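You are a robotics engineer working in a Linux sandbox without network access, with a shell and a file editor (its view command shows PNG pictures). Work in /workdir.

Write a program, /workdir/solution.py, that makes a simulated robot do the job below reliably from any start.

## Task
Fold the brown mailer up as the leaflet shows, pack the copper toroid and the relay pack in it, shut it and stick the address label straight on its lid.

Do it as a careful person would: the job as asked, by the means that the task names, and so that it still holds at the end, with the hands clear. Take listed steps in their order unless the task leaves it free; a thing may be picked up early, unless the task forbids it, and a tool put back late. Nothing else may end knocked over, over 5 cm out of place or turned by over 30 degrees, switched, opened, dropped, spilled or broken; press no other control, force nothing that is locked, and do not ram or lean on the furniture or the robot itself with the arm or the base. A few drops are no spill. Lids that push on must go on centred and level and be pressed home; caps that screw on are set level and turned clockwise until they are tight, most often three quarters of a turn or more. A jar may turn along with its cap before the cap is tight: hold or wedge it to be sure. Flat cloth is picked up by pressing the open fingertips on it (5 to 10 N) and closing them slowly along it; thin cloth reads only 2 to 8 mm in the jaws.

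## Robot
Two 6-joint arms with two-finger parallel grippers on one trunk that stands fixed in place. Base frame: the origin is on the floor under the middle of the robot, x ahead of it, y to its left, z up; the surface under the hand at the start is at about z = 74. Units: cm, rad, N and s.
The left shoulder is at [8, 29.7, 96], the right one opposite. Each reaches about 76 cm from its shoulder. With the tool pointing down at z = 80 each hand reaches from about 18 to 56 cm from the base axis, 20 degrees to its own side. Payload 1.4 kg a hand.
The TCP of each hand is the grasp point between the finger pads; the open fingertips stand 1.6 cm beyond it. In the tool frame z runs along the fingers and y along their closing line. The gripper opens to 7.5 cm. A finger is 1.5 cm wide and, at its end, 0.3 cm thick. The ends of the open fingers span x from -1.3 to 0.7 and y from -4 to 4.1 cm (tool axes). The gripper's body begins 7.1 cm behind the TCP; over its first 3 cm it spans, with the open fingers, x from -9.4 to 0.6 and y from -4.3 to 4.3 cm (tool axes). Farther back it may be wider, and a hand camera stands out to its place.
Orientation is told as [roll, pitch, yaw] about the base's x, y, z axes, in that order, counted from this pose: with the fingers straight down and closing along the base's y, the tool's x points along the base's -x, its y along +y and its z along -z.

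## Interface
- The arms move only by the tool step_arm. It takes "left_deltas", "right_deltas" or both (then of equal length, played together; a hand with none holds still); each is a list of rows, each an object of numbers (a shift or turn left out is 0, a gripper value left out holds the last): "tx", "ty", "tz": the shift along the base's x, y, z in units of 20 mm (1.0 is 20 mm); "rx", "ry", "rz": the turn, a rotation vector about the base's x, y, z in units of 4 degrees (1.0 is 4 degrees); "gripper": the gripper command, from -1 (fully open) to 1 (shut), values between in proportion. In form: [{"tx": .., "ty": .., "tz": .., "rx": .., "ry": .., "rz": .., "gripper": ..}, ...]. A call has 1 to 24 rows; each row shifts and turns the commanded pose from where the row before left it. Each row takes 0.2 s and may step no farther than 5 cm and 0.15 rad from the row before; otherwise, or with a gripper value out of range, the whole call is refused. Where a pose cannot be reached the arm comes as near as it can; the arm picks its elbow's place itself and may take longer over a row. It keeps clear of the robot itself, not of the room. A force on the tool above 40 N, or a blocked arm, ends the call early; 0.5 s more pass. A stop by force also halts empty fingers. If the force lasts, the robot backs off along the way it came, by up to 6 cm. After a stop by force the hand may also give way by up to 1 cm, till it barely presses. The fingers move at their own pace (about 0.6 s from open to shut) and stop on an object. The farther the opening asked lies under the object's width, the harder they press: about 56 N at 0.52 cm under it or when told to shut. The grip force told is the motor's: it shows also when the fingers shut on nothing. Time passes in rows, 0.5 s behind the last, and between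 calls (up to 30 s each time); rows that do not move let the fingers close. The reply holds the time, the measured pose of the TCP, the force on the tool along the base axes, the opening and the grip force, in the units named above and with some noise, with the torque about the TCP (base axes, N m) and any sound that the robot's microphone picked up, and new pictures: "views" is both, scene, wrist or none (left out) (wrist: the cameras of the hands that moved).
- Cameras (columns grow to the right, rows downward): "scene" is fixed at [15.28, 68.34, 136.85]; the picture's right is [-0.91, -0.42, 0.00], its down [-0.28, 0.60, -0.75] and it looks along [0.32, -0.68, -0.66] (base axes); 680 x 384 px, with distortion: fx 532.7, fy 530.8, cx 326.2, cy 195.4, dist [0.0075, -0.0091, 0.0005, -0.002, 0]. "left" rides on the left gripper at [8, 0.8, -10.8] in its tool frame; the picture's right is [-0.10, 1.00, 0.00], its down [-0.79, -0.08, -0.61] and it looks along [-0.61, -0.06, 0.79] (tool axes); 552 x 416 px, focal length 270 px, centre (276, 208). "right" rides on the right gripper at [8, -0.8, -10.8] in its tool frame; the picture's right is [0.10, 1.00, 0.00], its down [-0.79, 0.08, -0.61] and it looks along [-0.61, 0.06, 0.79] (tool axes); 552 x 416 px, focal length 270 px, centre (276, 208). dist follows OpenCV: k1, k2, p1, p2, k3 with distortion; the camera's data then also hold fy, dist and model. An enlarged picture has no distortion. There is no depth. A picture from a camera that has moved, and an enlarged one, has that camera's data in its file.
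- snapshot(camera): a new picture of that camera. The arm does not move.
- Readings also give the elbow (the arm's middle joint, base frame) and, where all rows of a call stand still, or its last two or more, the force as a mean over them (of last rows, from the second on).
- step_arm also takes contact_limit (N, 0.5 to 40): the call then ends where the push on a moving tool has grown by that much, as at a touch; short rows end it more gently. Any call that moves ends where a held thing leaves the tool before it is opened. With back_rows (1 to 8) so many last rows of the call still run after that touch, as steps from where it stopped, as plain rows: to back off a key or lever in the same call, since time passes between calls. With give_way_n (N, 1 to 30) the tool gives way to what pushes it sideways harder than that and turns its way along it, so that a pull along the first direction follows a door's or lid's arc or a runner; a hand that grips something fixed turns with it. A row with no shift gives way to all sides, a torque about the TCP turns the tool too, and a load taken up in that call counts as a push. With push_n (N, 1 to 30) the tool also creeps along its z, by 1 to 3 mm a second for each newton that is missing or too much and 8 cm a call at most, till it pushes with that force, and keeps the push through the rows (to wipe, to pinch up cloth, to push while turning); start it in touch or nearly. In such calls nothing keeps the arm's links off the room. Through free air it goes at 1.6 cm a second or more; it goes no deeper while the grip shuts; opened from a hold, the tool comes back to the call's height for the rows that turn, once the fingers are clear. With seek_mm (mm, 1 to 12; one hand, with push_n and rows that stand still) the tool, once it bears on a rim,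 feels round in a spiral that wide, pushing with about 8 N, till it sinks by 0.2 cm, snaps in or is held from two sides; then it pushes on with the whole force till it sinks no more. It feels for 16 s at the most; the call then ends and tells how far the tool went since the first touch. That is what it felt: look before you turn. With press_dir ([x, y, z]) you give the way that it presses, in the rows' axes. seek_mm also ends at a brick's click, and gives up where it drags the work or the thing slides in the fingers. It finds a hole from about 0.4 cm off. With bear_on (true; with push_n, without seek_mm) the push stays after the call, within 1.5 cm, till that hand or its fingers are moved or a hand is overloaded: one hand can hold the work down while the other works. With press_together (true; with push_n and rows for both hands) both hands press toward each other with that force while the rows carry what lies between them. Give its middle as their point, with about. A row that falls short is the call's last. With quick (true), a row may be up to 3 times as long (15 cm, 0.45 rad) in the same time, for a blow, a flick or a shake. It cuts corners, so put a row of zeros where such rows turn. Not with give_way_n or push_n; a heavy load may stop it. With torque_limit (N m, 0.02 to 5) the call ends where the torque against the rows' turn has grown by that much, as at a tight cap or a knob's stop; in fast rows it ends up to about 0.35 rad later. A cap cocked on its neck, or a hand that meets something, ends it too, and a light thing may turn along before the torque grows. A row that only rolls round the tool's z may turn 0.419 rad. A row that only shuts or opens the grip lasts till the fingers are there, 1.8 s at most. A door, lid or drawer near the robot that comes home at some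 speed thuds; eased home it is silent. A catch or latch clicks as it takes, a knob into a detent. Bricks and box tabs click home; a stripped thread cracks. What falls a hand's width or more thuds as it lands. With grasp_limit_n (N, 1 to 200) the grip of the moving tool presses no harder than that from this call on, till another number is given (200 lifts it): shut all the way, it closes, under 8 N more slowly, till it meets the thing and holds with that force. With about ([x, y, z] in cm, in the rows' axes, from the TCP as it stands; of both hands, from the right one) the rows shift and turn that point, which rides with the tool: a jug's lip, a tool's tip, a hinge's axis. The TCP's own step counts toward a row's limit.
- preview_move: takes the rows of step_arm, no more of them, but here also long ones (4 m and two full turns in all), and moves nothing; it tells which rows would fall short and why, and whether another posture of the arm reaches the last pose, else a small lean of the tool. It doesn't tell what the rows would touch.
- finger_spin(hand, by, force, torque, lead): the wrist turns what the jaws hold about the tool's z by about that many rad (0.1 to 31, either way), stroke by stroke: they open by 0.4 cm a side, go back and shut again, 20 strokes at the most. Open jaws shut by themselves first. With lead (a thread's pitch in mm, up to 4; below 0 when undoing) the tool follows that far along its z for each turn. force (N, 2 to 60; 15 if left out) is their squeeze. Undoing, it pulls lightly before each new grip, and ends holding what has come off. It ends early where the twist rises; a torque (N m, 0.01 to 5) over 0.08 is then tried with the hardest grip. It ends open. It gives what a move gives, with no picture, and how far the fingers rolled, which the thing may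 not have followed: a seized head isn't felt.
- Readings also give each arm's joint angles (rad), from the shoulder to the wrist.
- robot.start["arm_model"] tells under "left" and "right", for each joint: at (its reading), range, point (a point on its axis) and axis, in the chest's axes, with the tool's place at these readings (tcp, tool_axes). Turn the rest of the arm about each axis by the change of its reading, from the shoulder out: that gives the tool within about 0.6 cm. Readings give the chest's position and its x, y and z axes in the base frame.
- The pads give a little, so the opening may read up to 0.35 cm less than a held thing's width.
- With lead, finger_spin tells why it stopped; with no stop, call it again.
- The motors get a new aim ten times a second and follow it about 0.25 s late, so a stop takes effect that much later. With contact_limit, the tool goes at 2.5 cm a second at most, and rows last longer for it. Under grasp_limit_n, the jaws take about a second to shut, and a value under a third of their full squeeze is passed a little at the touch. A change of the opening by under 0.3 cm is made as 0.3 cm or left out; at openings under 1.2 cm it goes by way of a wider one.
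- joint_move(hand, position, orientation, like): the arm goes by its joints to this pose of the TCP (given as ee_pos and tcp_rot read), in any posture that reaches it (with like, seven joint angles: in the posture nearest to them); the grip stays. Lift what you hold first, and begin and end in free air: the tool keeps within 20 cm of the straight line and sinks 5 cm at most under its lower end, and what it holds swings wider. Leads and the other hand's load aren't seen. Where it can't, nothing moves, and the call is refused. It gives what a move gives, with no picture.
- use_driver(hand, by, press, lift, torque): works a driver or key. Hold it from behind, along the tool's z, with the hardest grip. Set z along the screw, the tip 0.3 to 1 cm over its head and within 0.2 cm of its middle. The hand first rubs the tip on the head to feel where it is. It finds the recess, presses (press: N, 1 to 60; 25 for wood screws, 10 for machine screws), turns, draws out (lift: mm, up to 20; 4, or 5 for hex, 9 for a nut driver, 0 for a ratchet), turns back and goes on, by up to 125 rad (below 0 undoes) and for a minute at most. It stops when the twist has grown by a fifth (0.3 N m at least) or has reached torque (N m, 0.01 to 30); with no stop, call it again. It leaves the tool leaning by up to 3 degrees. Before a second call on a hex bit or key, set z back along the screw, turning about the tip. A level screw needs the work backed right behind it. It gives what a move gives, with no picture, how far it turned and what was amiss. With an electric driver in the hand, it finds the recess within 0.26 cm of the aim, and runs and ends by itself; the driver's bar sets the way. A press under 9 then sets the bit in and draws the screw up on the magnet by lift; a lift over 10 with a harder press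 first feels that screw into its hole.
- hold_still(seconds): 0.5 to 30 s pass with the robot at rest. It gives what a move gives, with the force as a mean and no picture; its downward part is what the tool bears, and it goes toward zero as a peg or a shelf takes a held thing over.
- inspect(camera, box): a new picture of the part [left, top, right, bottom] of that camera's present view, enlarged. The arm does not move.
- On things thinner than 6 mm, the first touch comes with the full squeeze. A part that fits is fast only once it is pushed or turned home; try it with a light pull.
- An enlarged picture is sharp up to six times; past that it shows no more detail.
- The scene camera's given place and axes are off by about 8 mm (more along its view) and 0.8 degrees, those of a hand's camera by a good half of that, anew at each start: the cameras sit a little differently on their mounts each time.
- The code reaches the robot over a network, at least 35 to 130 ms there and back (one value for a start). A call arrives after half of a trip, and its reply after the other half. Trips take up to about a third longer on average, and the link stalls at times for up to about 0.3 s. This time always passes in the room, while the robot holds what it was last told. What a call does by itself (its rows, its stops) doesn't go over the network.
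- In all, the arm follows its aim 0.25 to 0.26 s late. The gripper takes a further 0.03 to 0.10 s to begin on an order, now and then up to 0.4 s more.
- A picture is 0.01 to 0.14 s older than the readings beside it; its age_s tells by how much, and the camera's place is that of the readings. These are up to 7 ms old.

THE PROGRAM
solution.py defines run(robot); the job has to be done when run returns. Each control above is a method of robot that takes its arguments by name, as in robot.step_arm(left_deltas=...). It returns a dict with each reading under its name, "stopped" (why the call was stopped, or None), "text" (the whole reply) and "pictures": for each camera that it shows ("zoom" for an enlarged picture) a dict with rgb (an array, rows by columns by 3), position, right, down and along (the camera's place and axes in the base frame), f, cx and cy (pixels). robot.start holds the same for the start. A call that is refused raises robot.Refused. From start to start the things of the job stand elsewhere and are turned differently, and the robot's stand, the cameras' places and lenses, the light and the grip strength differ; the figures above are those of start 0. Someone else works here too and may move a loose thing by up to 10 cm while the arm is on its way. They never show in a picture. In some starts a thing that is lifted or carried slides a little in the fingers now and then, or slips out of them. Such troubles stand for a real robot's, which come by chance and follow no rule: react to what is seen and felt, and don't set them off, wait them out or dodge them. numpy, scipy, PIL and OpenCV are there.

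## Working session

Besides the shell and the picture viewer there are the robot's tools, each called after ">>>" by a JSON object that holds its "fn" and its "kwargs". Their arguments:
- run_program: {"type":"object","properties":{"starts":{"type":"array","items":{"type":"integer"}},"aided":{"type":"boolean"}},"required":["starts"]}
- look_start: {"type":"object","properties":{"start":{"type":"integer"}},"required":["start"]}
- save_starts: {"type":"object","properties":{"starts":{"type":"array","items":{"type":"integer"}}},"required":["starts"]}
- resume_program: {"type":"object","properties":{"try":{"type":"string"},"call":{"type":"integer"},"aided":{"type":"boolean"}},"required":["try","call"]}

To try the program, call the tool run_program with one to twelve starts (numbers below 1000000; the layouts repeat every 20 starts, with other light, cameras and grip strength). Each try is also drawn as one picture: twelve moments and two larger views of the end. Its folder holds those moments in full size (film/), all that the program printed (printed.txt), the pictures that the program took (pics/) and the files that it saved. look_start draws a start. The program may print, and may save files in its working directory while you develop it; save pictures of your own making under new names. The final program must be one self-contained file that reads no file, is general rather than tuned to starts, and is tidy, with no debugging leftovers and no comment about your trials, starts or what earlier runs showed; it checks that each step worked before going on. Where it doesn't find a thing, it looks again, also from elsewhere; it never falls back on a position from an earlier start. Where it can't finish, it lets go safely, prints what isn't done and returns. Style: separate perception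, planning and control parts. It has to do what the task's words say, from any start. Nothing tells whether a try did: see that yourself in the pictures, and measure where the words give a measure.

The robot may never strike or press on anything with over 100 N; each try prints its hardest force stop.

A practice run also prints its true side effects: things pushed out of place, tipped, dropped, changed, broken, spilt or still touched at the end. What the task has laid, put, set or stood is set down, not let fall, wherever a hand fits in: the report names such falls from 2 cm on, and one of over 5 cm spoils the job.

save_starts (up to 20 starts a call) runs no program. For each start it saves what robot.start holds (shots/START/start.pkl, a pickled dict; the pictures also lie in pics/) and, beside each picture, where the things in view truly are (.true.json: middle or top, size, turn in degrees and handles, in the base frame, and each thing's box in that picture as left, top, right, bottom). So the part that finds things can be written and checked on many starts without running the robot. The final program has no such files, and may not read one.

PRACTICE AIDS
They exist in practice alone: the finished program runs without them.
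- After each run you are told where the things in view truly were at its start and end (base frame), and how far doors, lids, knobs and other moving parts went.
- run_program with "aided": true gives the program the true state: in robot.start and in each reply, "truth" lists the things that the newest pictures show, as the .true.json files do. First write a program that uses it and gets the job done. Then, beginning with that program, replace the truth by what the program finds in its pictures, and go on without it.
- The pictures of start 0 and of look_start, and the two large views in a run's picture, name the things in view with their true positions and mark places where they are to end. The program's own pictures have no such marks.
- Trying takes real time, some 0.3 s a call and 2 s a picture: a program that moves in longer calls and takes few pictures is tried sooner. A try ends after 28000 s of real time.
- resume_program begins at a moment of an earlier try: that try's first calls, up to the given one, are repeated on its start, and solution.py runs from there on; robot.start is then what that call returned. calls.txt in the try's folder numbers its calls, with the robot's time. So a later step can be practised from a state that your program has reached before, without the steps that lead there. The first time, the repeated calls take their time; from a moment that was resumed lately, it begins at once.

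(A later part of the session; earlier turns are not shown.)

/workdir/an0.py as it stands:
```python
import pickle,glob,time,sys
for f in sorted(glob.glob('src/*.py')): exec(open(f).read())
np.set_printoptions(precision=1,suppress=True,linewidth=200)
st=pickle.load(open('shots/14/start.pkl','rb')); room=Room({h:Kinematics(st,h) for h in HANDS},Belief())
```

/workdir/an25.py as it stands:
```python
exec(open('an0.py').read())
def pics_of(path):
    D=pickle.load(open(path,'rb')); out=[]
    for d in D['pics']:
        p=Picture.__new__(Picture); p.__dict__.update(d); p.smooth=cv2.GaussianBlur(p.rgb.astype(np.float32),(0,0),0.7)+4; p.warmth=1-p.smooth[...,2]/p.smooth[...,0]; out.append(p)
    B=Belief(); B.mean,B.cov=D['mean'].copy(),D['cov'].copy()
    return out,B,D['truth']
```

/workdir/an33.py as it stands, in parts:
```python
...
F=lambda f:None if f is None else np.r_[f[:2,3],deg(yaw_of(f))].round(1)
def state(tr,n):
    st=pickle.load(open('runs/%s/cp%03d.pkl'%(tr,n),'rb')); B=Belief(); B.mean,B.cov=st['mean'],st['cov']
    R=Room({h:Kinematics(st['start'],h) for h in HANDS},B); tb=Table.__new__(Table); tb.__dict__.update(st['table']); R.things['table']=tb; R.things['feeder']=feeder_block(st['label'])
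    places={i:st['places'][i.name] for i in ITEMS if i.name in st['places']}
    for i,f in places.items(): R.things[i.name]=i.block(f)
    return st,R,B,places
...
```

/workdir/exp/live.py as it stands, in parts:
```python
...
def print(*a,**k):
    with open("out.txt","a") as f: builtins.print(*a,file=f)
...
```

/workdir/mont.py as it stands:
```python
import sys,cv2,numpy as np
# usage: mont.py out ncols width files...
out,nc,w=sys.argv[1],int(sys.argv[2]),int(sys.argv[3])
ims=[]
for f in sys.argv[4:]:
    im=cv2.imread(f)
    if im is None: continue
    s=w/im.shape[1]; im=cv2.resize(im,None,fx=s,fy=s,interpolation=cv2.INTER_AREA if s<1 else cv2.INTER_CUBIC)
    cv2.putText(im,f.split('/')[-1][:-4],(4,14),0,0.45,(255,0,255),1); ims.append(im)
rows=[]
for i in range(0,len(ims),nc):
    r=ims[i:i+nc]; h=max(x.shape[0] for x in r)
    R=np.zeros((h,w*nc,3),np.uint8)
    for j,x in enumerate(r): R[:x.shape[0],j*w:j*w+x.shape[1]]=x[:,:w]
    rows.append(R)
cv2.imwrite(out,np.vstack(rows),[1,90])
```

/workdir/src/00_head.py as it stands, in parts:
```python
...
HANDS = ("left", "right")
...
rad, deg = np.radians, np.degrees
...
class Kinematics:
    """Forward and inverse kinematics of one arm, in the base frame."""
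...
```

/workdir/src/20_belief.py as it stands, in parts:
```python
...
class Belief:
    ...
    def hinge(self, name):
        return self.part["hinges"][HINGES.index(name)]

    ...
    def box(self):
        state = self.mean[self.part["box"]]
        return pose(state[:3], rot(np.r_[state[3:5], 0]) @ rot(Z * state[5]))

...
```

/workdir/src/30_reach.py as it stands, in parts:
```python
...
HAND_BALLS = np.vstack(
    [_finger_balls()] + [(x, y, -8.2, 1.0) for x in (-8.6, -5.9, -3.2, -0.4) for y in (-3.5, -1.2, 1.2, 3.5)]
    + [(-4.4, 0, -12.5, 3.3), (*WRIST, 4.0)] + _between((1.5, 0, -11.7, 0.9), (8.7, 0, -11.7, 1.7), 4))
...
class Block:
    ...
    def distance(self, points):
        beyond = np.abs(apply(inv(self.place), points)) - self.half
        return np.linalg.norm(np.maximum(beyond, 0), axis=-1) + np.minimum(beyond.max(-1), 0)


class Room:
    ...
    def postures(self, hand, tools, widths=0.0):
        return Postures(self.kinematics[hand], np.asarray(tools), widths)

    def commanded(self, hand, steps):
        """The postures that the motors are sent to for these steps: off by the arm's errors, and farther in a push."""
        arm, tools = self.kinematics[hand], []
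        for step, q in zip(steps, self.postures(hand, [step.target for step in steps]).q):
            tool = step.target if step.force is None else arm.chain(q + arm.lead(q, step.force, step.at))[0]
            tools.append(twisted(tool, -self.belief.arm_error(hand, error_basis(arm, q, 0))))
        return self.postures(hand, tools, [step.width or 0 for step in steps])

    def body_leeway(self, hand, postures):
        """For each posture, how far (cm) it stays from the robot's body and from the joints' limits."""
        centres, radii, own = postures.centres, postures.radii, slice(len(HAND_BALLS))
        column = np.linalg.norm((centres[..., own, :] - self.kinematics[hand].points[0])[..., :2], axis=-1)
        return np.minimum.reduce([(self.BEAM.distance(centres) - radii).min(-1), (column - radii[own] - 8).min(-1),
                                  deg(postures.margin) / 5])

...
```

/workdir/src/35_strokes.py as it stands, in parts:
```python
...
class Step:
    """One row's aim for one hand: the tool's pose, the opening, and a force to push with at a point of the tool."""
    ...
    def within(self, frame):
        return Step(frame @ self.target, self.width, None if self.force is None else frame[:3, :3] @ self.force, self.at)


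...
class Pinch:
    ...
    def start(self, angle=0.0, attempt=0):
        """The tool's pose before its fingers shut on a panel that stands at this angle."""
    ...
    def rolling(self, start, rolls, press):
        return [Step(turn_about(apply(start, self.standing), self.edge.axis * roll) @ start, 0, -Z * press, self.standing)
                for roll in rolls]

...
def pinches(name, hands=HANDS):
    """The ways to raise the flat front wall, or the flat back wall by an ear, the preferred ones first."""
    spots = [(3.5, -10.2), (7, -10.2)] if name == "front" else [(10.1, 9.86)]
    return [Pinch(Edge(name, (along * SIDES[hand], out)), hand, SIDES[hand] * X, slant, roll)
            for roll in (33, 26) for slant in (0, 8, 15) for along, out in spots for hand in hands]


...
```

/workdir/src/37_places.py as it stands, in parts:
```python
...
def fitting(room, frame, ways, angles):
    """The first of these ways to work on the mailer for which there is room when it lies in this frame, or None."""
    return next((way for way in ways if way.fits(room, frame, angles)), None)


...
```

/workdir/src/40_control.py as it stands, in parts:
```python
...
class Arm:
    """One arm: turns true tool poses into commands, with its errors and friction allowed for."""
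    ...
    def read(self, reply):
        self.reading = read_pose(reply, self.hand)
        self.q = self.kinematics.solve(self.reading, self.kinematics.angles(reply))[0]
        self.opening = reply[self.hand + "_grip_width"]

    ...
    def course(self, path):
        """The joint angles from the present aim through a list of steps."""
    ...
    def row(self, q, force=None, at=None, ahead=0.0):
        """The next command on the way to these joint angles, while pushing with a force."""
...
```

```bash
cd /workdir && cat src/30_reach.py; sed -n 20,150p src/37_places.py
```

```text
# ---------------------------------------------------------------- planning: what the arms can reach

WRIST = vec(-4.4, 0, -16.62)  # where the last two joints' axes meet, in the tool frame


def _between(a, b, count):
    return [np.asarray(a) + (np.asarray(b) - np.asarray(a)) * share for share in np.linspace(0, 1, count)]


def finger_section(back):
    """A finger's extent along the tool's x, and its thickness, so far behind its tip."""
    return -0.55 - 0.87 * back, 0.6, np.interp(back, [0, 2.6, 7], [0.28, 0.65, 2.1])


def _finger_balls():
    balls = []
    for back in (0.3, 1.1, 2.1, 3.3, 4.7, 6.2, 7.7):
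        low, high, thickness = finger_section(back)
        radius = max(thickness / 2, 0.3)
        balls += [(x, thickness / 2, TIP - back, radius)
                  for x in np.linspace(low + radius, high - radius, 2 + int((high - low) / 2.2))]
    balls.append((-8.6, 1.1, -6.3, 1.15))
    return np.vstack([np.array(balls) * [1, side, 1, 1] for side in (-1, 1)])


# Balls that cover a hand with shut fingers (x, y, z in the tool frame, and radius); the fingers' come first.
FINGER_BALLS = len(_finger_balls())
HAND_BALLS = np.vstack(
    [_finger_balls()] + [(x, y, -8.2, 1.0) for x in (-8.6, -5.9, -3.2, -0.4) for y in (-3.5, -1.2, 1.2, 3.5)]
    + [(-4.4, 0, -12.5, 3.3), (*WRIST, 4.0)] + _between((1.5, 0, -11.7, 0.9), (8.7, 0, -11.7, 1.7), 4))
JAW_SIDES = np.sign(HAND_BALLS[:, 1]) * (np.arange(len(HAND_BALLS)) < FINGER_BALLS)


class Postures:
    """Closed-form joint angles of one arm for an array of tool poses, and balls that cover the arm."""

    UPPER, FORE, FORE_SKEW, LINK = 26.4, 25.22, rad(13.76), 7.39

    def __init__(self, kinematics, tools, widths=0.0):
        side = -SIDES[kinematics.hand]
        column, shoulder_z = kinematics.points[0], kinematics.points[1, 2]
        axes, origin = tools[..., :3, :3], tools[..., :3, 3]
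        wrist = origin + axes @ WRIST
        away = (wrist - column) * [1, 1, 0]
        distance = np.linalg.norm(away, axis=-1)
        out = away / distance[..., None]
        across = np.cross(Z, out)
        dot = lambda a, b: np.sum(a * b, -1)
        in_plane = lambda angle: out * np.sin(angle)[..., None] + Z * np.cos(angle)[..., None]
        along = axes[..., 2]
        dip = (np.arctan2(dot(along, out), along[..., 2]) + rad(80)) % rad(360) - rad(80)
        link, knuckle = in_plane(dip), in_plane(dip + rad(90))
        r, z = distance - self.LINK * np.sin(dip) - 2.0, wrist[..., 2] - self.LINK * np.cos(dip) - shoulder_z
        bend = np.arccos(np.clip((r ** 2 + z ** 2 - self.UPPER ** 2 - self.FORE ** 2) / (2 * self.UPPER * self.FORE), -1, 1))
        lift = np.arctan2(r, z) - np.arctan2(self.FORE * np.sin(bend), self.UPPER + self.FORE * np.cos(bend))
        elbow = bend + self.FORE_SKEW
        spin = np.arctan2(-side * dot(axes[..., 0], np.cross(along, knuckle)), dot(axes[..., 0], knuckle))
        self.q = np.stack([-side * np.arctan2(out[..., 1], out[..., 0]), lift, elbow, dip - lift - elbow,
                           np.arccos(np.clip(-side * dot(along, across), -1, 1)), spin], -1)
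        low, high = kinematics.limits.T
        self.margin = np.minimum(np.minimum(self.q - low, high - self.q).min(-1), bend - rad(33))

        fourth, fore = wrist - self.LINK * link, in_plane(lift + bend)
        arm = (_between(fourth - 24 * fore, fourth - 5 * fore, 6) + [fourth - 1.1 * across, fourth + 1.1 * across]
               + _between(fourth + 2 * link - 5.2 * knuckle, wrist - 6.2 * knuckle, 3))
        own = HAND_BALLS[:, :3] + (np.asarray(widths)[..., None] / 2 * JAW_SIDES)[..., None] * Y
        hand = origin[..., None, :] + own @ np.swapaxes(axes, -1, -2)
        self.centres = np.concatenate([hand, np.stack(arm, -2)], -2)
        self.radii = np.r_[HAND_BALLS[:, 3], [3.0] * 6, [4.3] * 2, [3.7] * 3]


def clearance(a, b, radii):
    """Least distance between two sets of balls; leading axes broadcast."""
    apart = np.linalg.norm(a[..., :, None, :] - b[..., None, :, :], axis=-1)
    return (apart - radii[:, None] - radii[None, :]).min((-1, -2))


TIP_CORNERS = np.array([(x, y, TIP) for x in (-0.55, 0.6) for y in (-0.28, 0.28)])
ARM_GAP = 1.5


def tip_corner(axes, direction):
    """The corner of the shut fingertips that lies farthest along a direction."""
    return TIP_CORNERS[np.argmax(TIP_CORNERS @ axes.T @ direction)]


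class Block:
    """An obstacle: a box with a pose and half sizes."""

    def __init__(self, place, half):
        self.place, self.half = place, np.asarray(half, float)

    def distance(self, points):
        beyond = np.abs(apply(inv(self.place), points)) - self.half
        return np.linalg.norm(np.maximum(beyond, 0), axis=-1) + np.minimum(beyond.max(-1), 0)


class Room:
    """What the arms have to keep clear of."""

    BEAM = Block(pose((0, 0, 81)), (16.6, 43, 5.3))

    def __init__(self, kinematics, belief):
        self.kinematics, self.belief, self.things = kinematics, belief, {}
        self.caution = 0.0  # more distance to keep from the robot itself, after it has refused a move

    def without(self, *names):
        room = copy.copy(self)
        room.things = {name: thing for name, thing in self.things.items() if name not in names}
        return room

    def postures(self, hand, tools, widths=0.0):
        return Postures(self.kinematics[hand], np.asarray(tools), widths)

    def commanded(self, hand, steps):
        """The postures that the motors are sent to for these steps: off by the arm's errors, and farther in a push."""
        arm, tools = self.kinematics[hand], []
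        for step, q in zip(steps, self.postures(hand, [step.target for step in steps]).q):
            tool = step.target if step.force is None else arm.chain(q + arm.lead(q, step.force, step.at))[0]
            tools.append(twisted(tool, -self.belief.arm_error(hand, error_basis(arm, q, 0))))
        return self.postures(hand, tools, [step.width or 0 for step in steps])

    def body_leeway(self, hand, postures):
        """For each posture, how far (cm) it stays from the robot's body and from the joints' limits."""
        centres, radii, own = postures.centres, postures.radii, slice(len(HAND_BALLS))
        column = np.linalg.norm((centres[..., own, :] - self.kinematics[hand].points[0])[..., :2], axis=-1)
        return np.minimum.reduce([(self.BEAM.distance(centres) - radii).min(-1), (column - radii[own] - 8).min(-1),
                                  deg(postures.margin) / 5])

    def leeway(self, hand, postures, card=None):
        """The same, with the table, the things on it and these points of card counted in."""
        centres, radii, body = postures.centres, postures.radii, slice(FINGER_BALLS, None)
        gaps = [self.body_leeway(hand, postures), (centres[..., body, 2] - radii[body] - TABLE_Z).min(-1)]
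        gaps += [(block.distance(centres) - radii).min(-1) for block in self.things.values()]
        if card is not None and len(card):
            gaps.append((cKDTree(card).query(centres, distance_upper_bound=9)[0] - radii).min(-1))
        return np.minimum.reduce(gaps)

    def allows(self, hand, stroke, card, margin=0.4):
        """Whether a hand can go through these steps."""
        postures = self.postures(hand, [step.target for step in stroke], [step.width or 0 for step in stroke])
        return (self.leeway(hand, postures, card).min() > margin
                and self.body_leeway(hand, self.commanded(hand, stroke)).min() > 0.4 + self.caution)
        limits.append(np.where(shape[:, 2] > 1.2, room.BEAM.distance(points), np.inf))
        gaps.append(np.minimum(np.min(limits, (0, 2)), part[:, 0, 3] + 3.5 * part[:, 0, 1] - room.things["table"].edge - 5))
    return np.concatenate(gaps)


def awkwardness(frame, wanted):
    shift = np.abs(frame[:2, 3] - wanted[:2, 3])
    return shift @ [1, 0.12] + 0.3 * deg(abs(wrap(yaw_of(frame) - yaw_of(wanted))))


def best_frame(room, wanted, angles, suits):
    """The frame nearest to the wanted one in which the mailer has room and which suits the next job, also if it is
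    missed a little; or None."""
    frames = sorted((level(wanted[0, 3] + x, y, yaw_of(wanted) + rad(turn)) for x in np.arange(-9, 7.6, 1.5)
                     for y in wanted[1, 3] + np.arange(-21, 22, 3) for turn in (0, -4, 4, -9, 9, -16, 16, -25, 25, -35, 35)),
                    key=lambda frame: awkwardness(frame, wanted))
    front = 11.5 if angles["front"] < rad(55) else 6
    frames = [frame for frame, spare in zip(frames, mailer_room(room, frames, angles))
              if spare > 0.7 and min(apply(frame, vec(u, -front, 0))[0] for u in (-4, 4)) > room.things["table"].edge]
    fallback = None
    for frame in filter(suits, frames[:200]):
        if all(suits(frame @ level(0, 0.6 * way, rad(2 * way), 0)) for way in (-1, 1)):
            return frame
        fallback = frame if fallback is None else fallback
    return fallback


def frames_between(start, goal):
    count = max(1, math.ceil(max(np.array(gap(start, goal)) / [1.2, rad(4)])))
    return [blend(start, goal, share) for share in np.linspace(0, 1, count + 1)]


def plan_slide(room, start, goal, angles):
    """Frames, closely spaced, through which the mailer can slide from one to another."""
    direct = frames_between(start, goal)
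    spare = mailer_room(room, direct, angles)
    if spare.min() > min(spare[0], spare[-1], 1.5) - 0.25:
        return direct
    axes = np.arange(16, 54, 1.5), np.arange(-26, 27, 2.0), rad(np.arange(0, 360, 10))
    states = np.stack(np.meshgrid(*axes, indexing="ij"), -1)
    index = np.arange(states.size // 3).reshape(states.shape[:3])
    frames = np.array([level(*state) for state in states.reshape(-1, 3)])
    toll = 1 + 12 * np.maximum(0, 2 - mailer_room(room, frames, angles)) ** 2
    toll[np.r_[index[[0, -1]].ravel(), index[:, [0, -1]].ravel()]] = 1e6
    links = [(index.ravel(), np.roll(index, step, (0, 1, 2)).ravel(), np.linalg.norm(np.multiply(step, [1.5, 2, 2.6])))
             for step in itertools.product((-1, 0, 1), repeat=3) if any(step)]
    first, second, costs = (np.concatenate(parts) for parts in zip(*[(a, b, length * (toll[a] + toll[b])) for a, b, length in links]))
    nearest = lambda frame: np.argmin(np.linalg.norm(frames[:, :2] - frame[:2], axis=(1, 2)) + 1e-5 * toll
                                      + 20 * np.linalg.norm(frames[:, :2, 0] - frame[:2, 0], axis=1))
    before = dijkstra(csr_matrix((costs, (first, second))), indices=nearest(goal), return_predecessors=True)[1]
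    nodes = [nearest(start)]
    while before[nodes[-1]] >= 0:
        nodes.append(before[nodes[-1]])
    corners = [start] + list(frames[nodes[1:-1]]) + [goal]
    spare, path, here = mailer_room(room, corners, angles), [start], 0
    while here < len(corners) - 1:
        there = next((k for k in range(len(corners) - 1, here + 1, -1)
                      if mailer_room(room, frames_between(corners[here], corners[k]), angles).min()
                      > min(spare[here:k + 1].min(), 1.5) - 0.25), here + 1)
        path, here = path + frames_between(corners[here], corners[there])[1:], there
    return path


class Slide:
    """Slides the mailer along as much of a path as both hands can, with their shut fingertips pressed on the card."""

    PRESS, DRAG = 12.0, 0.27  # N; and the share of that which it takes to move the card
    SPOTS = [(side * u, v) for side in (-1, 1) for u, v in
             ((17.8, 0), (11.6, 0), (6.5, -2.5), (6.5, 2.5), (6, -7.4), (6, 7.4), (5.5, 12.4), (5.5, 16.6), (3.5, 21.3))]
    LEANS = ((6, 0), (14, 6), (10, -12), (24, 8), (10, 20), (22, 22), (34, 12))  # toward the hand's side, and toward the robot

    def __init__(self, room, path, angles):
        shut, path = angles["lid"] > rad(80), path[:20]
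        spots = np.array([(u, 0, HEIGHT + CARD) for u in (-6.3, 6.3)] if shut else
                         [(*spot, CARD) for spot in self.SPOTS if lies_flat(spot, angles)])
        card = None if shut else standing_card(path[0], [angles])
        tracks = np.stack([apply(frame, spots) for frame in path], 1)
        merit = lambda a, b, count: count + 0.08 * min(np.linalg.norm(spots[a.spot] - spots[b.spot]), 24) - 0.06 * (a.lean + b.lean)
        pairs = [(a, b) for a, b in itertools.product(*[self.ways(room, hand, tracks, card) for hand in HANDS])
                 if np.linalg.norm(spots[a.spot] - spots[b.spot]) > 10]
        best, bound = (-np.inf, None, 0), lambda pair: merit(*pair, min(way.count for way in pair))
        for a, b in sorted(pairs, key=bound, reverse=True)[:150]:
            if bound((a, b)) <= best[0]:
                break
            count = min(a.count, b.count)
            count = np.sum(np.minimum.accumulate(clearance(a.centres[:count], b.centres[:count], a.radii)) > ARM_GAP + 1.5)
            if count > 1 and merit(a, b, count) > best[0]:
                best = (merit(a, b, count), (a, b), count)
        if best[1] is None:
            raise Trouble("no room to slide the mailer")
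        self.path = path[:best[2]]
        self.tools = {hand: way.tools[:best[2]] for hand, way in zip(HANDS, best[1])}

    def ways(self, room, hand, tracks, card):
        """For each spot's track, the poses of a hand that follow it farthest."""
        side = -SIDES[hand] * Y
        leans = [(lean, turn) for lean in self.LEANS for turn in (45, 0, 90)]
        tools = np.array([Press(leaning_axes(side, -X, *lean, turn), np.zeros(3)).tool for lean, turn in leans])
        tools = tools[None, :, None] + np.pad(tracks[:, None, :, :, None], [(0, 0)] * 3 + [(0, 1), (3, 0)])
        postures = room.postures(hand, tools)
        spare = np.minimum(room.leeway(hand, postures), room.body_leeway(hand, postures) - 1.5 - room.caution)
        spare = np.minimum(spare, tracks[:, None, :, 0] - room.things["table"].edge - 1)
        spare[..., 0] = np.minimum(spare[..., 0], room.leeway(hand, room.postures(hand, raised(tools[:, :, 0], 3)), card))
        spare[..., 1:][np.abs(np.diff(postures.q, axis=2)).max(-1) > 1] = 0
        counts = np.sum(np.minimum.accumulate(spare, 2) > 1.2, 2)
        slants = np.array([math.hypot(*lean) for lean, _ in leans])
        return [types.SimpleNamespace(spot=spot, count=counts[spot, k], lean=slants[k], tools=tools[spot, k],
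                                      centres=postures.centres[spot, k], radii=postures.radii)
                for spot in range(len(tracks)) for k in np.argsort(0.06 * slants - counts[spot], kind="stable")[:8] if counts[spot, k] > 1]


class Carry:
    """Slides the mailer along as much of a path as a hand can that grips its front wall."""

    def __init__(self, room, path, angles):
        card, self.path = standing_card(path[0], [angles], ("front",)), []
        for grip, hand in [(grip, hand) for hand in HANDS for grip in front_grips(hand, angles) + [FrontGrip(hand, angles, 2.4, 17)]]:
            if not room.allows(hand, [Step(path[0] @ tool, grip.width) for tool in (grip.approach, grip.first)], card):
                continue
            postures = room.postures(hand, np.array(path)[:, None] @ np.array([grip.approach, grip.tool]), grip.width)
            count = np.sum(np.minimum.accumulate(room.leeway(hand, postures).min(1)) > 0.8 + room.caution)
            if count > len(self.path):
                self.hand, self.grip, self.path = hand, grip, path[:count]


def vantage(room, hand, target, bearings, elevations, distances, card):
    """The first pose with room for the hand from which its camera sees a point clear of the fingers; failing that, the roomiest."""
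    lens = vec(8, 0, -10.8)
    tools = [placed(aimed(side * math.cos(rad(up + 16)) + Z * math.sin(rad(up + 16)), side),
                    target + distance * (side * math.cos(rad(up)) + Z * math.sin(rad(up))), lens)
             for side in map(heading, bearings) for distance in distances for up in elevations]
```

```bash
cd /workdir && sed -n '113,116p' runs/130_start64/calls.txt | cut -c1-700; ls runs/130_start64 | grep -v -E "^[ks][0-9]|^cp" ; cat src/60_job.py
```

```text
113 171.2 s step_arm
114 173.2 s step_arm
115 174.1 s step_arm
116 174.2 s inspect
calls.txt
film
film.png
log.txt
out.txt
pics
printed.txt
solution.py
# ---------------------------------------------------------------- the job


class Job:
    """Decides from the state of things what is to be done next."""

    MOST_TRIES = 6

    def __init__(self, robot):
        self.rig = Rig(robot)
        self.belief, self.room = self.rig.belief, self.rig.room
        self.watcher = Watcher(self.rig)
        self.bench = Bench(self.rig, self.watcher)
        self.handling = Handling(self.bench)
        self.tries, self.done, self.parked, self.layout = collections.Counter(), set(), set(), None
        self.moving = []  # the hinges that the present task may move
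        self.unchecked = False  # whether an item has been handled since the last look into the mailer
        self.peel = None  # the plan by which the label was taken, while it is in the fingers

    def angle(self, name):
        return deg(self.belief.angles[name])

    @property
    def handy(self):
        """Whether the front wall can be gripped."""
        return self.angle("front") > 55 and self.angle("lid") < 66

    def short(self, name, wanted, enough):
        """Whether a panel needs more folding; after some tries a smaller angle will do."""
        return self.angle(name) < (wanted if self.tries[name] < 3 else enough)

    def next_task(self):
        """The next task's name, what does it, and the hinges that it may move; None when all is done."""
        open_sides = [side for side in ("right", "left") if side + " outer" not in self.watcher.locked]
        if "calibration" not in self.done:
            return "calibration", self.calibrate, []
        if "clearing" not in self.done:
            return "clearing", self.clear_the_way, []
        if len(open_sides) == 2 and self.short("front", 62, 55):
            return "front", self.fold_front, ["front"]
        if len(open_sides) == 2 and ("back" not in self.done or self.angle("back") < 50):
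            return "back", self.fold_back, ["back", "lid"]
        for side, end in [(side, "back") for side in open_sides] + [(side, "front") for side in open_sides[::-1]]:
            name = f"{side} {end} ear"
            if self.short(name, 82, 77):
                return name, functools.partial(self.fold_ear, side, end), [end, name]
        if open_sides and self.angle("back") < (81 if self.tries["uprighting"] < 2 else 0):
            return "uprighting", self.upright_back, ["back"]
        if open_sides:
            return "rolling", functools.partial(self.roll, open_sides), ["back"]
        if self.unchecked:
            return "contents", self.check_contents, []
        for item in ITEMS:
            if item.name not in self.done:
                return item.name, functools.partial(self.pack, item), []
        if self.angle("lid") < 40:
            for side in ("right", "left"):
                if self.short(side + " wing", 82, 79):
                    return side + " wing", functools.partial(self.fold_wing, side), ["lid", side + " wing"]
            if self.short("tuck", 50, 42):
                return "tuck", self.fold_tuck, ["lid", "tuck"]
        if self.angle("lid") < 66:
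            return "lid", self.shut, ["lid", "tuck"]
        if self.short("lid", 86, 78):
            return "lid", self.press_lid, ["lid"]
        if "label" not in self.done:
            return "label", self.stick_label, ["lid"]
        if "smoothing" not in self.done:
            return "smoothing", self.smooth_label, ["lid"]
        return None

    def work(self):
        """Carries out one task after the other, and looks after each what it has achieved."""
        while (task := self.next_task()) is not None:
            name, action, self.moving = task
            self.tries[name] += 1
            if self.tries[name] > self.MOST_TRIES + 4 * (name in ("front", "back")):
                raise Trouble(f"{name}: it did not work out in several tries")
            try:
                action()
                self.bench.release(*HANDS)
                self.room.caution = 0.0
            except Trouble as trouble:
                print(f"{name}: {trouble}")
                self.bench.back_off()
            self.review(self.moving)

    def review(self, hinges):
        """Measures the mailer anew; tries again if that fails."""
        for _ in range(2):
            try:
                return self.watcher.observe(hinges)
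            except Trouble as trouble:
                print(f"looking: {trouble}")
                self.bench.back_off()
        return self.watcher.observe(hinges)

    def prepare(self, planner):
        """A planner's plan for the mailer where it lies; first moves it if there is none, or if it lies awkwardly."""
        goal, home = None, self.layout.home
        for moves in range(10):
            box = self.belief.box
            plan, cost = planner(box), awkwardness(box, home)
            if plan is not None and (cost < 4 or moves > 4 or not self.handy):
                return plan
            goal = best_frame(self.room, home, self.belief.angles, planner) if goal is None else goal
            if plan is not None and (goal is None or cost < awkwardness(goal, home) + 4):
                return planner(box)
            if goal is None:
                break
            self.move(goal)
        raise Trouble("there is no room for the hands")

    def stroke(self, ways):
        """The first of some ways to work on a panel that there is room for, once the mailer lies well."""
        return self.prepare(lambda frame: fitting(self.room, frame, ways(self.belief.angles), self.belief.angles))

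    def move(self, goal):
        angles = self.belief.angles
        path = plan_slide(self.room, self.belief.box, goal, angles)
        carry = Carry(self.room, path, angles) if self.handy else None
        if carry is not None and len(carry.path) > 1:
            self.bench.carry(carry)
        else:
            self.bench.slide(Slide(self.room, path, angles))
        self.review(["front"] if self.angle("front") > 5 else [])

    def calibrate(self):
        self.watcher.calibrate()
        self.done.add("calibration")

    def clear_the_way(self):
        """Chooses where the mailer is to be folded, and moves an item that is in the way or hard to reach from there."""
        for item in set(ITEMS) - set(self.watcher.places):
            self.watcher.search_item(item)
        self.layout = self.layout or Layout(self.room, self.belief.box)
        for item, place in self.watcher.places.items():
            planner = functools.partial(plan_parking, self.room, item, kept_clear=self.layout.covered)
            if item.name not in self.parked and not self.layout.suits(self.room, item, place) and planner(place) is not None:
                self.handling.transfer(item, planner, False)
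                return self.parked.add(item.name)
        self.done.add("clearing")

    def fold_front(self):
        fold, *pinch = self.stroke(front_wall_raisings).chosen
        self.bench.pinch(*pinch) if pinch else self.bench.fold_over(fold)

    def fold_back(self):
        wall = self.angle("back")
        if wall < 14:
            self.bench.raise_back_wall(*self.stroke(back_wall_raisings).chosen)
        elif wall < 58:
            self.bench.push(self.stroke(lambda angles: back_wall_pushes(angles, wall, 132)))
        else:
            self.bench.push(self.stroke(wall_creases), 20)
            self.done.add("back")

    def fold_ear(self, side, end):
        if end == "back":
            self.bench.push(self.stroke(functools.partial(back_ear_pushes, side)), 2)
        else:
            self.bench.swing(self.stroke(functools.partial(front_ear_swings, side)), 2)

    def upright_back(self):
        self.bench.push(self.stroke(back_wall_uprightings), 10)

    def roll(self, sides):
        plan = self.stroke(functools.partial(rolls, sides))
        self.moving += family(plan.hand + " outer")
        self.bench.roll(plan)

    def pack(self, item):
        planner = lambda place, box: plan_packing(self.room, item, place, box, self.belief.angles)
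        if item not in self.watcher.places:
            self.watcher.search_item(item)
        self.prepare(lambda box: planner(self.watcher.places[item], box))
        self.unchecked = True
        self.handling.transfer(item, lambda place: planner(place, self.belief.box), True)
        self.watcher.forget_item(item)

    def check_contents(self):
        inside = self.watcher.contents()
        for item in inside:
            self.watcher.forget_item(item)
        self.done = self.done - {item.name for item in ITEMS} | {item.name for item in inside}
        self.unchecked, self.tries["contents"] = False, 0

    def fold_wing(self, side):
        self.bench.swing(self.stroke(functools.partial(wing_swings, side)), 25)

    def fold_tuck(self):
        self.bench.swing(self.stroke(tuck_swings), 25)

    def shut(self):
        self.bench.shut(self.stroke(shuttings))

    def press_lid(self):
        self.bench.press_lid(*self.prepare(lambda box: lid_press(self.room, box, (0, -2), 13)))

    def stick_label(self):
        if self.peel is None:
            self.watcher.find_label_again()
            takers = [peel for peel in peels() if peel.can_take(self.room, self.watcher.label)]
            plan = self.prepare(lambda box: next((peel for peel in takers if peel.can_lay(self.room, box, self.belief.angles)), None))
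            self.handling.peel(plan)
            self.peel = plan
        frame = self.handling.hover(self.peel)
        if frame is None:
            self.peel = None
            raise Trouble("the fingers did not get the label")
        self.handling.lay(self.peel, frame)
        self.watcher.label_on_lid()
        self.done.add("label")

    def smooth_label(self):
        self.handling.smooth(self.watcher.label_on_lid())
        self.done.add("smoothing")


def run(robot):
    job = Job(robot)
    try:
        job.watcher.find_mounts()
        job.watcher.survey()
        job.work()
        print("The mailer is folded, packed, shut and labelled.")
    except Trouble as trouble:
        print(f"Not done: {trouble}")
        job.bench.back_off()
    with contextlib.suppress(Trouble):
        job.rig.travel(**{hand: rest_pose(hand) for hand in HANDS})
```

```bash
cd /workdir && sed -n 1,60p an33.py; sed -n 1,60p vj.py | cut -c1-220
```

```text
exec(open('an25.py').read())
np.set_printoptions(precision=2,suppress=True,linewidth=200)
F=lambda f:None if f is None else np.r_[f[:2,3],deg(yaw_of(f))].round(1)
def state(tr,n):
    st=pickle.load(open('runs/%s/cp%03d.pkl'%(tr,n),'rb')); B=Belief(); B.mean,B.cov=st['mean'],st['cov']
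    R=Room({h:Kinematics(st['start'],h) for h in HANDS},B); tb=Table.__new__(Table); tb.__dict__.update(st['table']); R.things['table']=tb; R.things['feeder']=feeder_block(st['label'])
    places={i:st['places'][i.name] for i in ITEMS if i.name in st['places']}
    for i,f in places.items(): R.things[i.name]=i.block(f)
    return st,R,B,places
if 0:
  for tr,n in (('119_start25',51),('119_start34',50),('119_start37',42)):
    st,R,B,places=state(tr,n)
    for h in HANDS:
        a=st['arms'][h]; print(tr,h,'mount',a['mount'][:3,3]-a['nominal_mount'][:3,3],B.mean[B.part[h]][:22])
# virtual job: planning only.  usage: vj.py try[:call] ...
exec(open('an33.py').read())
import re
def virtual(tr,n=None):
    if n is None: n=int(re.search(r'TASK clearing call (\d+)',open('runs/%s/out.txt'%tr).read())[1])
    st,R,B,places=state(tr,n); log=[]; t0=time.time()
    class W:
        def __init__(s): s.places=places; s.label=st['label']; s.locked=set(st['locked']); s.inside=[]
        def observe(s,h=()): pass
        def forget_item(s,i): s.places.pop(i,None); R.things.pop(i.name,None)
        def contents(s): return s.inside
        def find_label_again(s): pass
        def label_on_lid(s): pass
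        def search_item(s,i): raise Trouble('search')
    w=W(); A=lambda n,a:B.expect(n,a,1)
    class Bn:
        def release(s,*a): pass
        def back_off(s): raise SystemError
        def slide(s,p): B.put(p.path[-1],.1,.1); log.append('S%s'%F(B.box).round().astype(int))
        def carry(s,p): B.put(p.path[-1],.1,.1); log.append('C%s'%F(B.box).round().astype(int))
        def pinch(s,p): A('front',22); log.append('pinch')
        def fold_over(s,p): A('front',80); log.append('fold')
        def raise_back_wall(s,a,b): A('back',40); log.append('lift')
        def push(s,p,d=0):
            if 'ear' in p.panel: A(p.panel,90)
            else: A('back',66 if deg(B.angles['back'])<58 else 83)
            log.append(''.join(x[0] for x in p.panel.split()))
        def swing(s,p,d): A(p.panel,55 if p.panel=='tuck' else 88); log.append(''.join(x[0] for x in p.panel.split()))
        def roll(s,p):
            for part in ("outer","top","inner","front ear","back ear"): A(f"{p.hand} {part}",89.5); w.locked.add(f"{p.hand} {part}")
            A('front',88); A('back',88); log.append('roll')
        def shut(s,p):
            for n in ('lid','tuck'): A(n,90)
            log.append('shut')
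    class H:
        def transfer(s,i,planner,into):
            p=planner(w.places[i]); log.append(('pack ' if into else 'park ')+i.name[0]+p.hand[0])
            if into: w.inside.append(i)
            else: w.places[i]=p.result; R.things[i.name]=i.block(p.result)
        def drag(s,i,planner):
            p=planner(w.places[i]); log.append('drag '+i.name[0]+p.hand[0]+str(F(p.result).round())); w.places[i]=p.result; R.things[i.name]=i.block(p.result)
        def peel(s,p): log.append('peel'+p.hand[0])
        def hover(s,p): return 1
        def lay(s,*a): pass
        def smooth(s,*a): pass
    j=Job.__new__(Job); j.belief,j.room,j.watcher,j.bench,j.handling=B,R,w,Bn(),H()
    j.unchecked=False; j.peel=None; j.__dict__.update(st['job']); j.layout=None; j.done-={'clearing'}; log.append(str(F(B.box).round()))
    try:
        while (t:=j.next_task()) is not None:
            t1=time.time(); j.tries[t[0]]+=1; j.moving=[]; t[1]()
            if time.time()-t1>20: log.append('(%.0fs)'%(time.time()-t1))
            if j.tries[t[0]]>8: raise Trouble('loop')
        log.append('DONE')
    except Trouble as e: log.append('!! %s: %s'%(t[0],e))
    print(tr,'L%d'%(int(tr.split('start')[1])%20),' '.join(log).replace('  ',' ').replace('[ ','['),'%.0fs'%(time.time()-t0),flush=True)
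if __name__=='__main__':
  for a in sys.argv[1:]:
    virtual(*[int(x) if x.isdigit() else x for x in a.split(':')])
```

```bash
cd /workdir && cat an25.py | head -12; cat > an50.py <<'EOF'
exec(open('an33.py').read())
import glob,re
def arm_of(st,B,h):
    a=Arm.__new__(Arm); a.__dict__.update(st['arms'][h]); a.belief=B; a.kinematics=Kinematics(st['start'],h); return a
for tr in sorted(glob.glob('runs/130_*')):
    tr=tr[5:]; txt=open('runs/%s/out.txt'%tr).read()
    for blk in txt.split('TASK ')[1:]:
        if not blk.startswith('front') or ' move ' in blk: continue
        n=int(re.search(r'call (\d+)',blk)[1]); st,R,B,pl=state(tr,n)
        short='fell short' in blk
        for c in np.arange(1.6,-.1,-.4)[::-1][:1]:
            R.caution=0
        plan=fitting(R,B.box,pinches('front',HANDS),B.angles)
        if plan is None: continue
        m=re.search(r'catch\[\d+\] (\w).*press ([\d.]+)',blk); press=float(m[2]) if m else 15
        a=arm_of(st,B,plan.hand); start=plan.start(); q0=R.postures(plan.hand,B.box@start).q
        a.aim=q0; a.command=B.box@start; out=[]
        for path in ([Step(start,6,-Z*press,plan.middle)]*3,plan.rolling(start,rad([2,4]),press+2)):
            path=[s.within(B.box) for s in path]
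            for s,q in zip(path,a.course(path)[1:]):
                a.width=s.width; a.row(q,s.force,s.at); p=R.postures(plan.hand,a.command[None],s.width)
                d=R.BEAM.distance(p.centres[0])-p.radii; out.append((d.min(),d.argmin()))
        mod=R.body_leeway(plan.hand,R.commanded(plan.hand,[s.within(B.box) for s in plan.stroke])).min()
        if short or out[3][0]<2.5: print(tr,n,plan.hand[0],plan.edge.hinge[0],F(B.box),'SHORT' if short else 'ok   ','model %.1f'%mod,'rows',[round(float(o[0]),1) for o in out[2:]],out[3][1],p.centres[0][out[3][1]].round(1),len(HAND_BALLS))
EOF
python3 an50.py 2>&1 | cut -c1-170
```

```text
exec(open('an0.py').read())
def pics_of(path):
    D=pickle.load(open(path,'rb')); out=[]
    for d in D['pics']:
        p=Picture.__new__(Picture); p.__dict__.update(d); p.smooth=cv2.GaussianBlur(p.rgb.astype(np.float32),(0,0),0.7)+4; p.warmth=1-p.smooth[...,2]/p.smooth[...,0]; out.append(p)
    B=Belief(); B.mean,B.cov=D['mean'].copy(),D['cov'].copy()
    return out,B,D['truth']
130_start61 224 l -3.5 [  34.4    2.2 -127.2] ok    model 0.9 rows [2.5, 2.4, 3.2] 48 [20.8  5.4 82.7] 70
130_start64 161 r 3.5 [  32.7    0.2 -126.3] ok    model 0.5 rows [1.5, 2.0, 2.4] 69 [20.7 -7.1 84.8] 70
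130_start64 232 l -7.0 [  32.2    0.7 -125.5] ok    model 0.9 rows [1.9, 1.8, 2.6] 48 [20.2  7.  83.6] 70
130_start70 193 l -3.5 [ 32.3  -0.2 -91.8] ok    model 1.0 rows [2.6, 2.4, 2.8] 60 [20.4  3.1 81.2] 70
130_start70 212 l -3.5 [ 32.6  -0.3 -91.9] ok    model 1.3 rows [2.7, 2.5, 2.8] 60 [20.4  3.1 80.9] 70
130_start71 268 l -3.5 [ 32.    2.9 -91.7] ok    model 0.9 rows [2.0, 2.2, 2.8] 48 [20.4 -0.5 82.1] 70
130_start72 139 l -3.5 [ 32.3   9.7 -88.4] ok    model 0.5 rows [1.1, 1.3, 1.8] 48 [19.4  4.4 82.8] 70
130_start72 176 l -3.5 [ 32.2   9.7 -88.4] ok    model 0.6 rows [1.6, 1.4, 1.9] 48 [19.5  4.3 82.8] 70
130_start72 197 l -3.5 [ 32.9   9.9 -87.9] ok    model 1.3 rows [2.2, 2.3, 2.7] 48 [20.3  4.3 82.9] 70
```

```bash
cd /workdir && sed -i "s/' move ' in blk/'\\\\n  move ' in blk/" an50.py && python3 an50.py 2>&1 | cut -c1-170
```

```text
130_start60 254 l -7.0 [  31.     9.5 -117.3] SHORT model 0.5 rows [2.3, 2.7, 3.3] 48 [20.9 15.3 85.2] 70
130_start60 302 l -7.0 [  31.5   12.4 -127.6] SHORT model 0.6 rows [2.5, 2.7, 3.3] 48 [20.9 18.3 84.4] 70
130_start61 224 l -3.5 [  34.4    2.2 -127.2] ok    model 0.9 rows [2.5, 2.4, 3.2] 48 [20.8  5.4 82.7] 70
130_start62 182 l -3.5 [  34.5    6.7 -104.9] SHORT model 0.6 rows [2.3, 2.7, 3.3] 48 [20.9  5.3 82.5] 70
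130_start64 107 l -7.0 [  31.8    0.3 -119.8] SHORT model 0.9 rows [1.5, 2.1, 2.6] 48 [20.2  7.3 84.4] 70
130_start64 124 l -7.0 [  31.9    0.2 -120.3] SHORT model 1.1 rows [1.9, 2.0, 2.7] 48 [20.3  7.2 84.3] 70
130_start64 161 r 3.5 [  32.7    0.2 -126.3] ok    model 0.5 rows [1.5, 2.0, 2.4] 69 [20.7 -7.1 84.8] 70
130_start64 179 l -7.0 [  32.3    0.5 -125.8] SHORT model 1.0 rows [2.0, 1.9, 2.7] 48 [20.3  7.  83.6] 70
130_start64 197 l -7.0 [  32.3    0.6 -125.7] SHORT model 1.0 rows [2.0, 1.9, 2.7] 48 [20.3  7.  83.6] 70
130_start64 215 l -7.0 [  32.2    0.6 -125.7] SHORT model 1.0 rows [2.0, 1.9, 2.7] 48 [20.3  7.  83.6] 70
130_start64 232 l -7.0 [  32.2    0.7 -125.5] ok    model 0.9 rows [1.9, 1.8, 2.6] 48 [20.2  7.  83.6] 70
130_start67 237 l -3.5 [ 32.5  14.6 -77.1] SHORT model 0.5 rows [2.0, 1.8, 2.4] 60 [20.  14.4 82.8] 70
130_start70 193 l -3.5 [ 32.3  -0.2 -91.8] ok    model 1.0 rows [2.6, 2.4, 2.8] 60 [20.4  3.1 81.2] 70
130_start70 212 l -3.5 [ 32.6  -0.3 -91.9] ok    model 1.3 rows [2.7, 2.5, 2.8] 60 [20.4  3.1 80.9] 70
130_start71 160 l -3.5 [ 31.7   3.1 -92.9] SHORT model 0.4 rows [1.7, 1.8, 2.3] 48 [19.9 -0.  82.3] 70
130_start71 249 l -3.5 [ 32.1   2.9 -91.9] SHORT model 1.0 rows [2.3, 2.3, 2.8] 48 [20.4 -0.5 82.2] 70
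130_start71 268 l -3.5 [ 32.    2.9 -91.7] ok    model 0.9 rows [2.0, 2.2, 2.8] 48 [20.4 -0.5 82.1] 70
130_start72 123 l -3.5 [ 32.4   9.7 -88.5] SHORT model 0.7 rows [1.5, 1.6, 2.1] 48 [19.7  4.3 82.9] 70
130_start72 139 l -3.5 [ 32.3   9.7 -88.4] ok    model 0.5 rows [1.1, 1.3, 1.8] 48 [19.4  4.4 82.8] 70
130_start72 157 l -3.5 [ 32.3   9.8 -88.5] SHORT model 0.6 rows [1.2, 1.6, 2.1] 48 [19.7  4.3 82.9] 70
130_start72 176 l -3.5 [ 32.2   9.7 -88.4] ok    model 0.6 rows [1.6, 1.4, 1.9] 48 [19.5  4.3 82.8] 70
130_start72 197 l -3.5 [ 32.9   9.9 -87.9] ok    model 1.3 rows [2.2, 2.3, 2.7] 48 [20.3  4.3 82.9] 70
```

```bash
cd /workdir && ls runs/128_start53/*.jpg | grep -E "curled|pressed|rolled|trouble" | head; ls runs/130_start61/*.jpg | grep -E "trouble|rolled" | head -3; python3 mont.py v/a.jpg 2 760 $(ls runs/130_start61/*trouble.jpg | head -1) $(ls runs/130_start76/*trouble.jpg | head -2) $(ls runs/130_start64/*trouble.jpg | sed -n 3p)
```

```text
runs/128_start53/s129_rolled.jpg
runs/128_start53/s140_rolled.jpg
runs/128_start53/s151_rolled.jpg
runs/128_start53/s381_curled.jpg
runs/128_start53/s410_curled.jpg
runs/128_start53/s576_pressed.jpg
runs/128_start53/s600_trouble.jpg
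runs/128_start53/s616_trouble.jpg
runs/128_start53/s621_trouble.jpg
runs/128_start53/s626_trouble.jpg
runs/130_start61/s101_trouble.jpg
runs/130_start61/s126_trouble.jpg
runs/130_start61/s144_rolled.jpg
```

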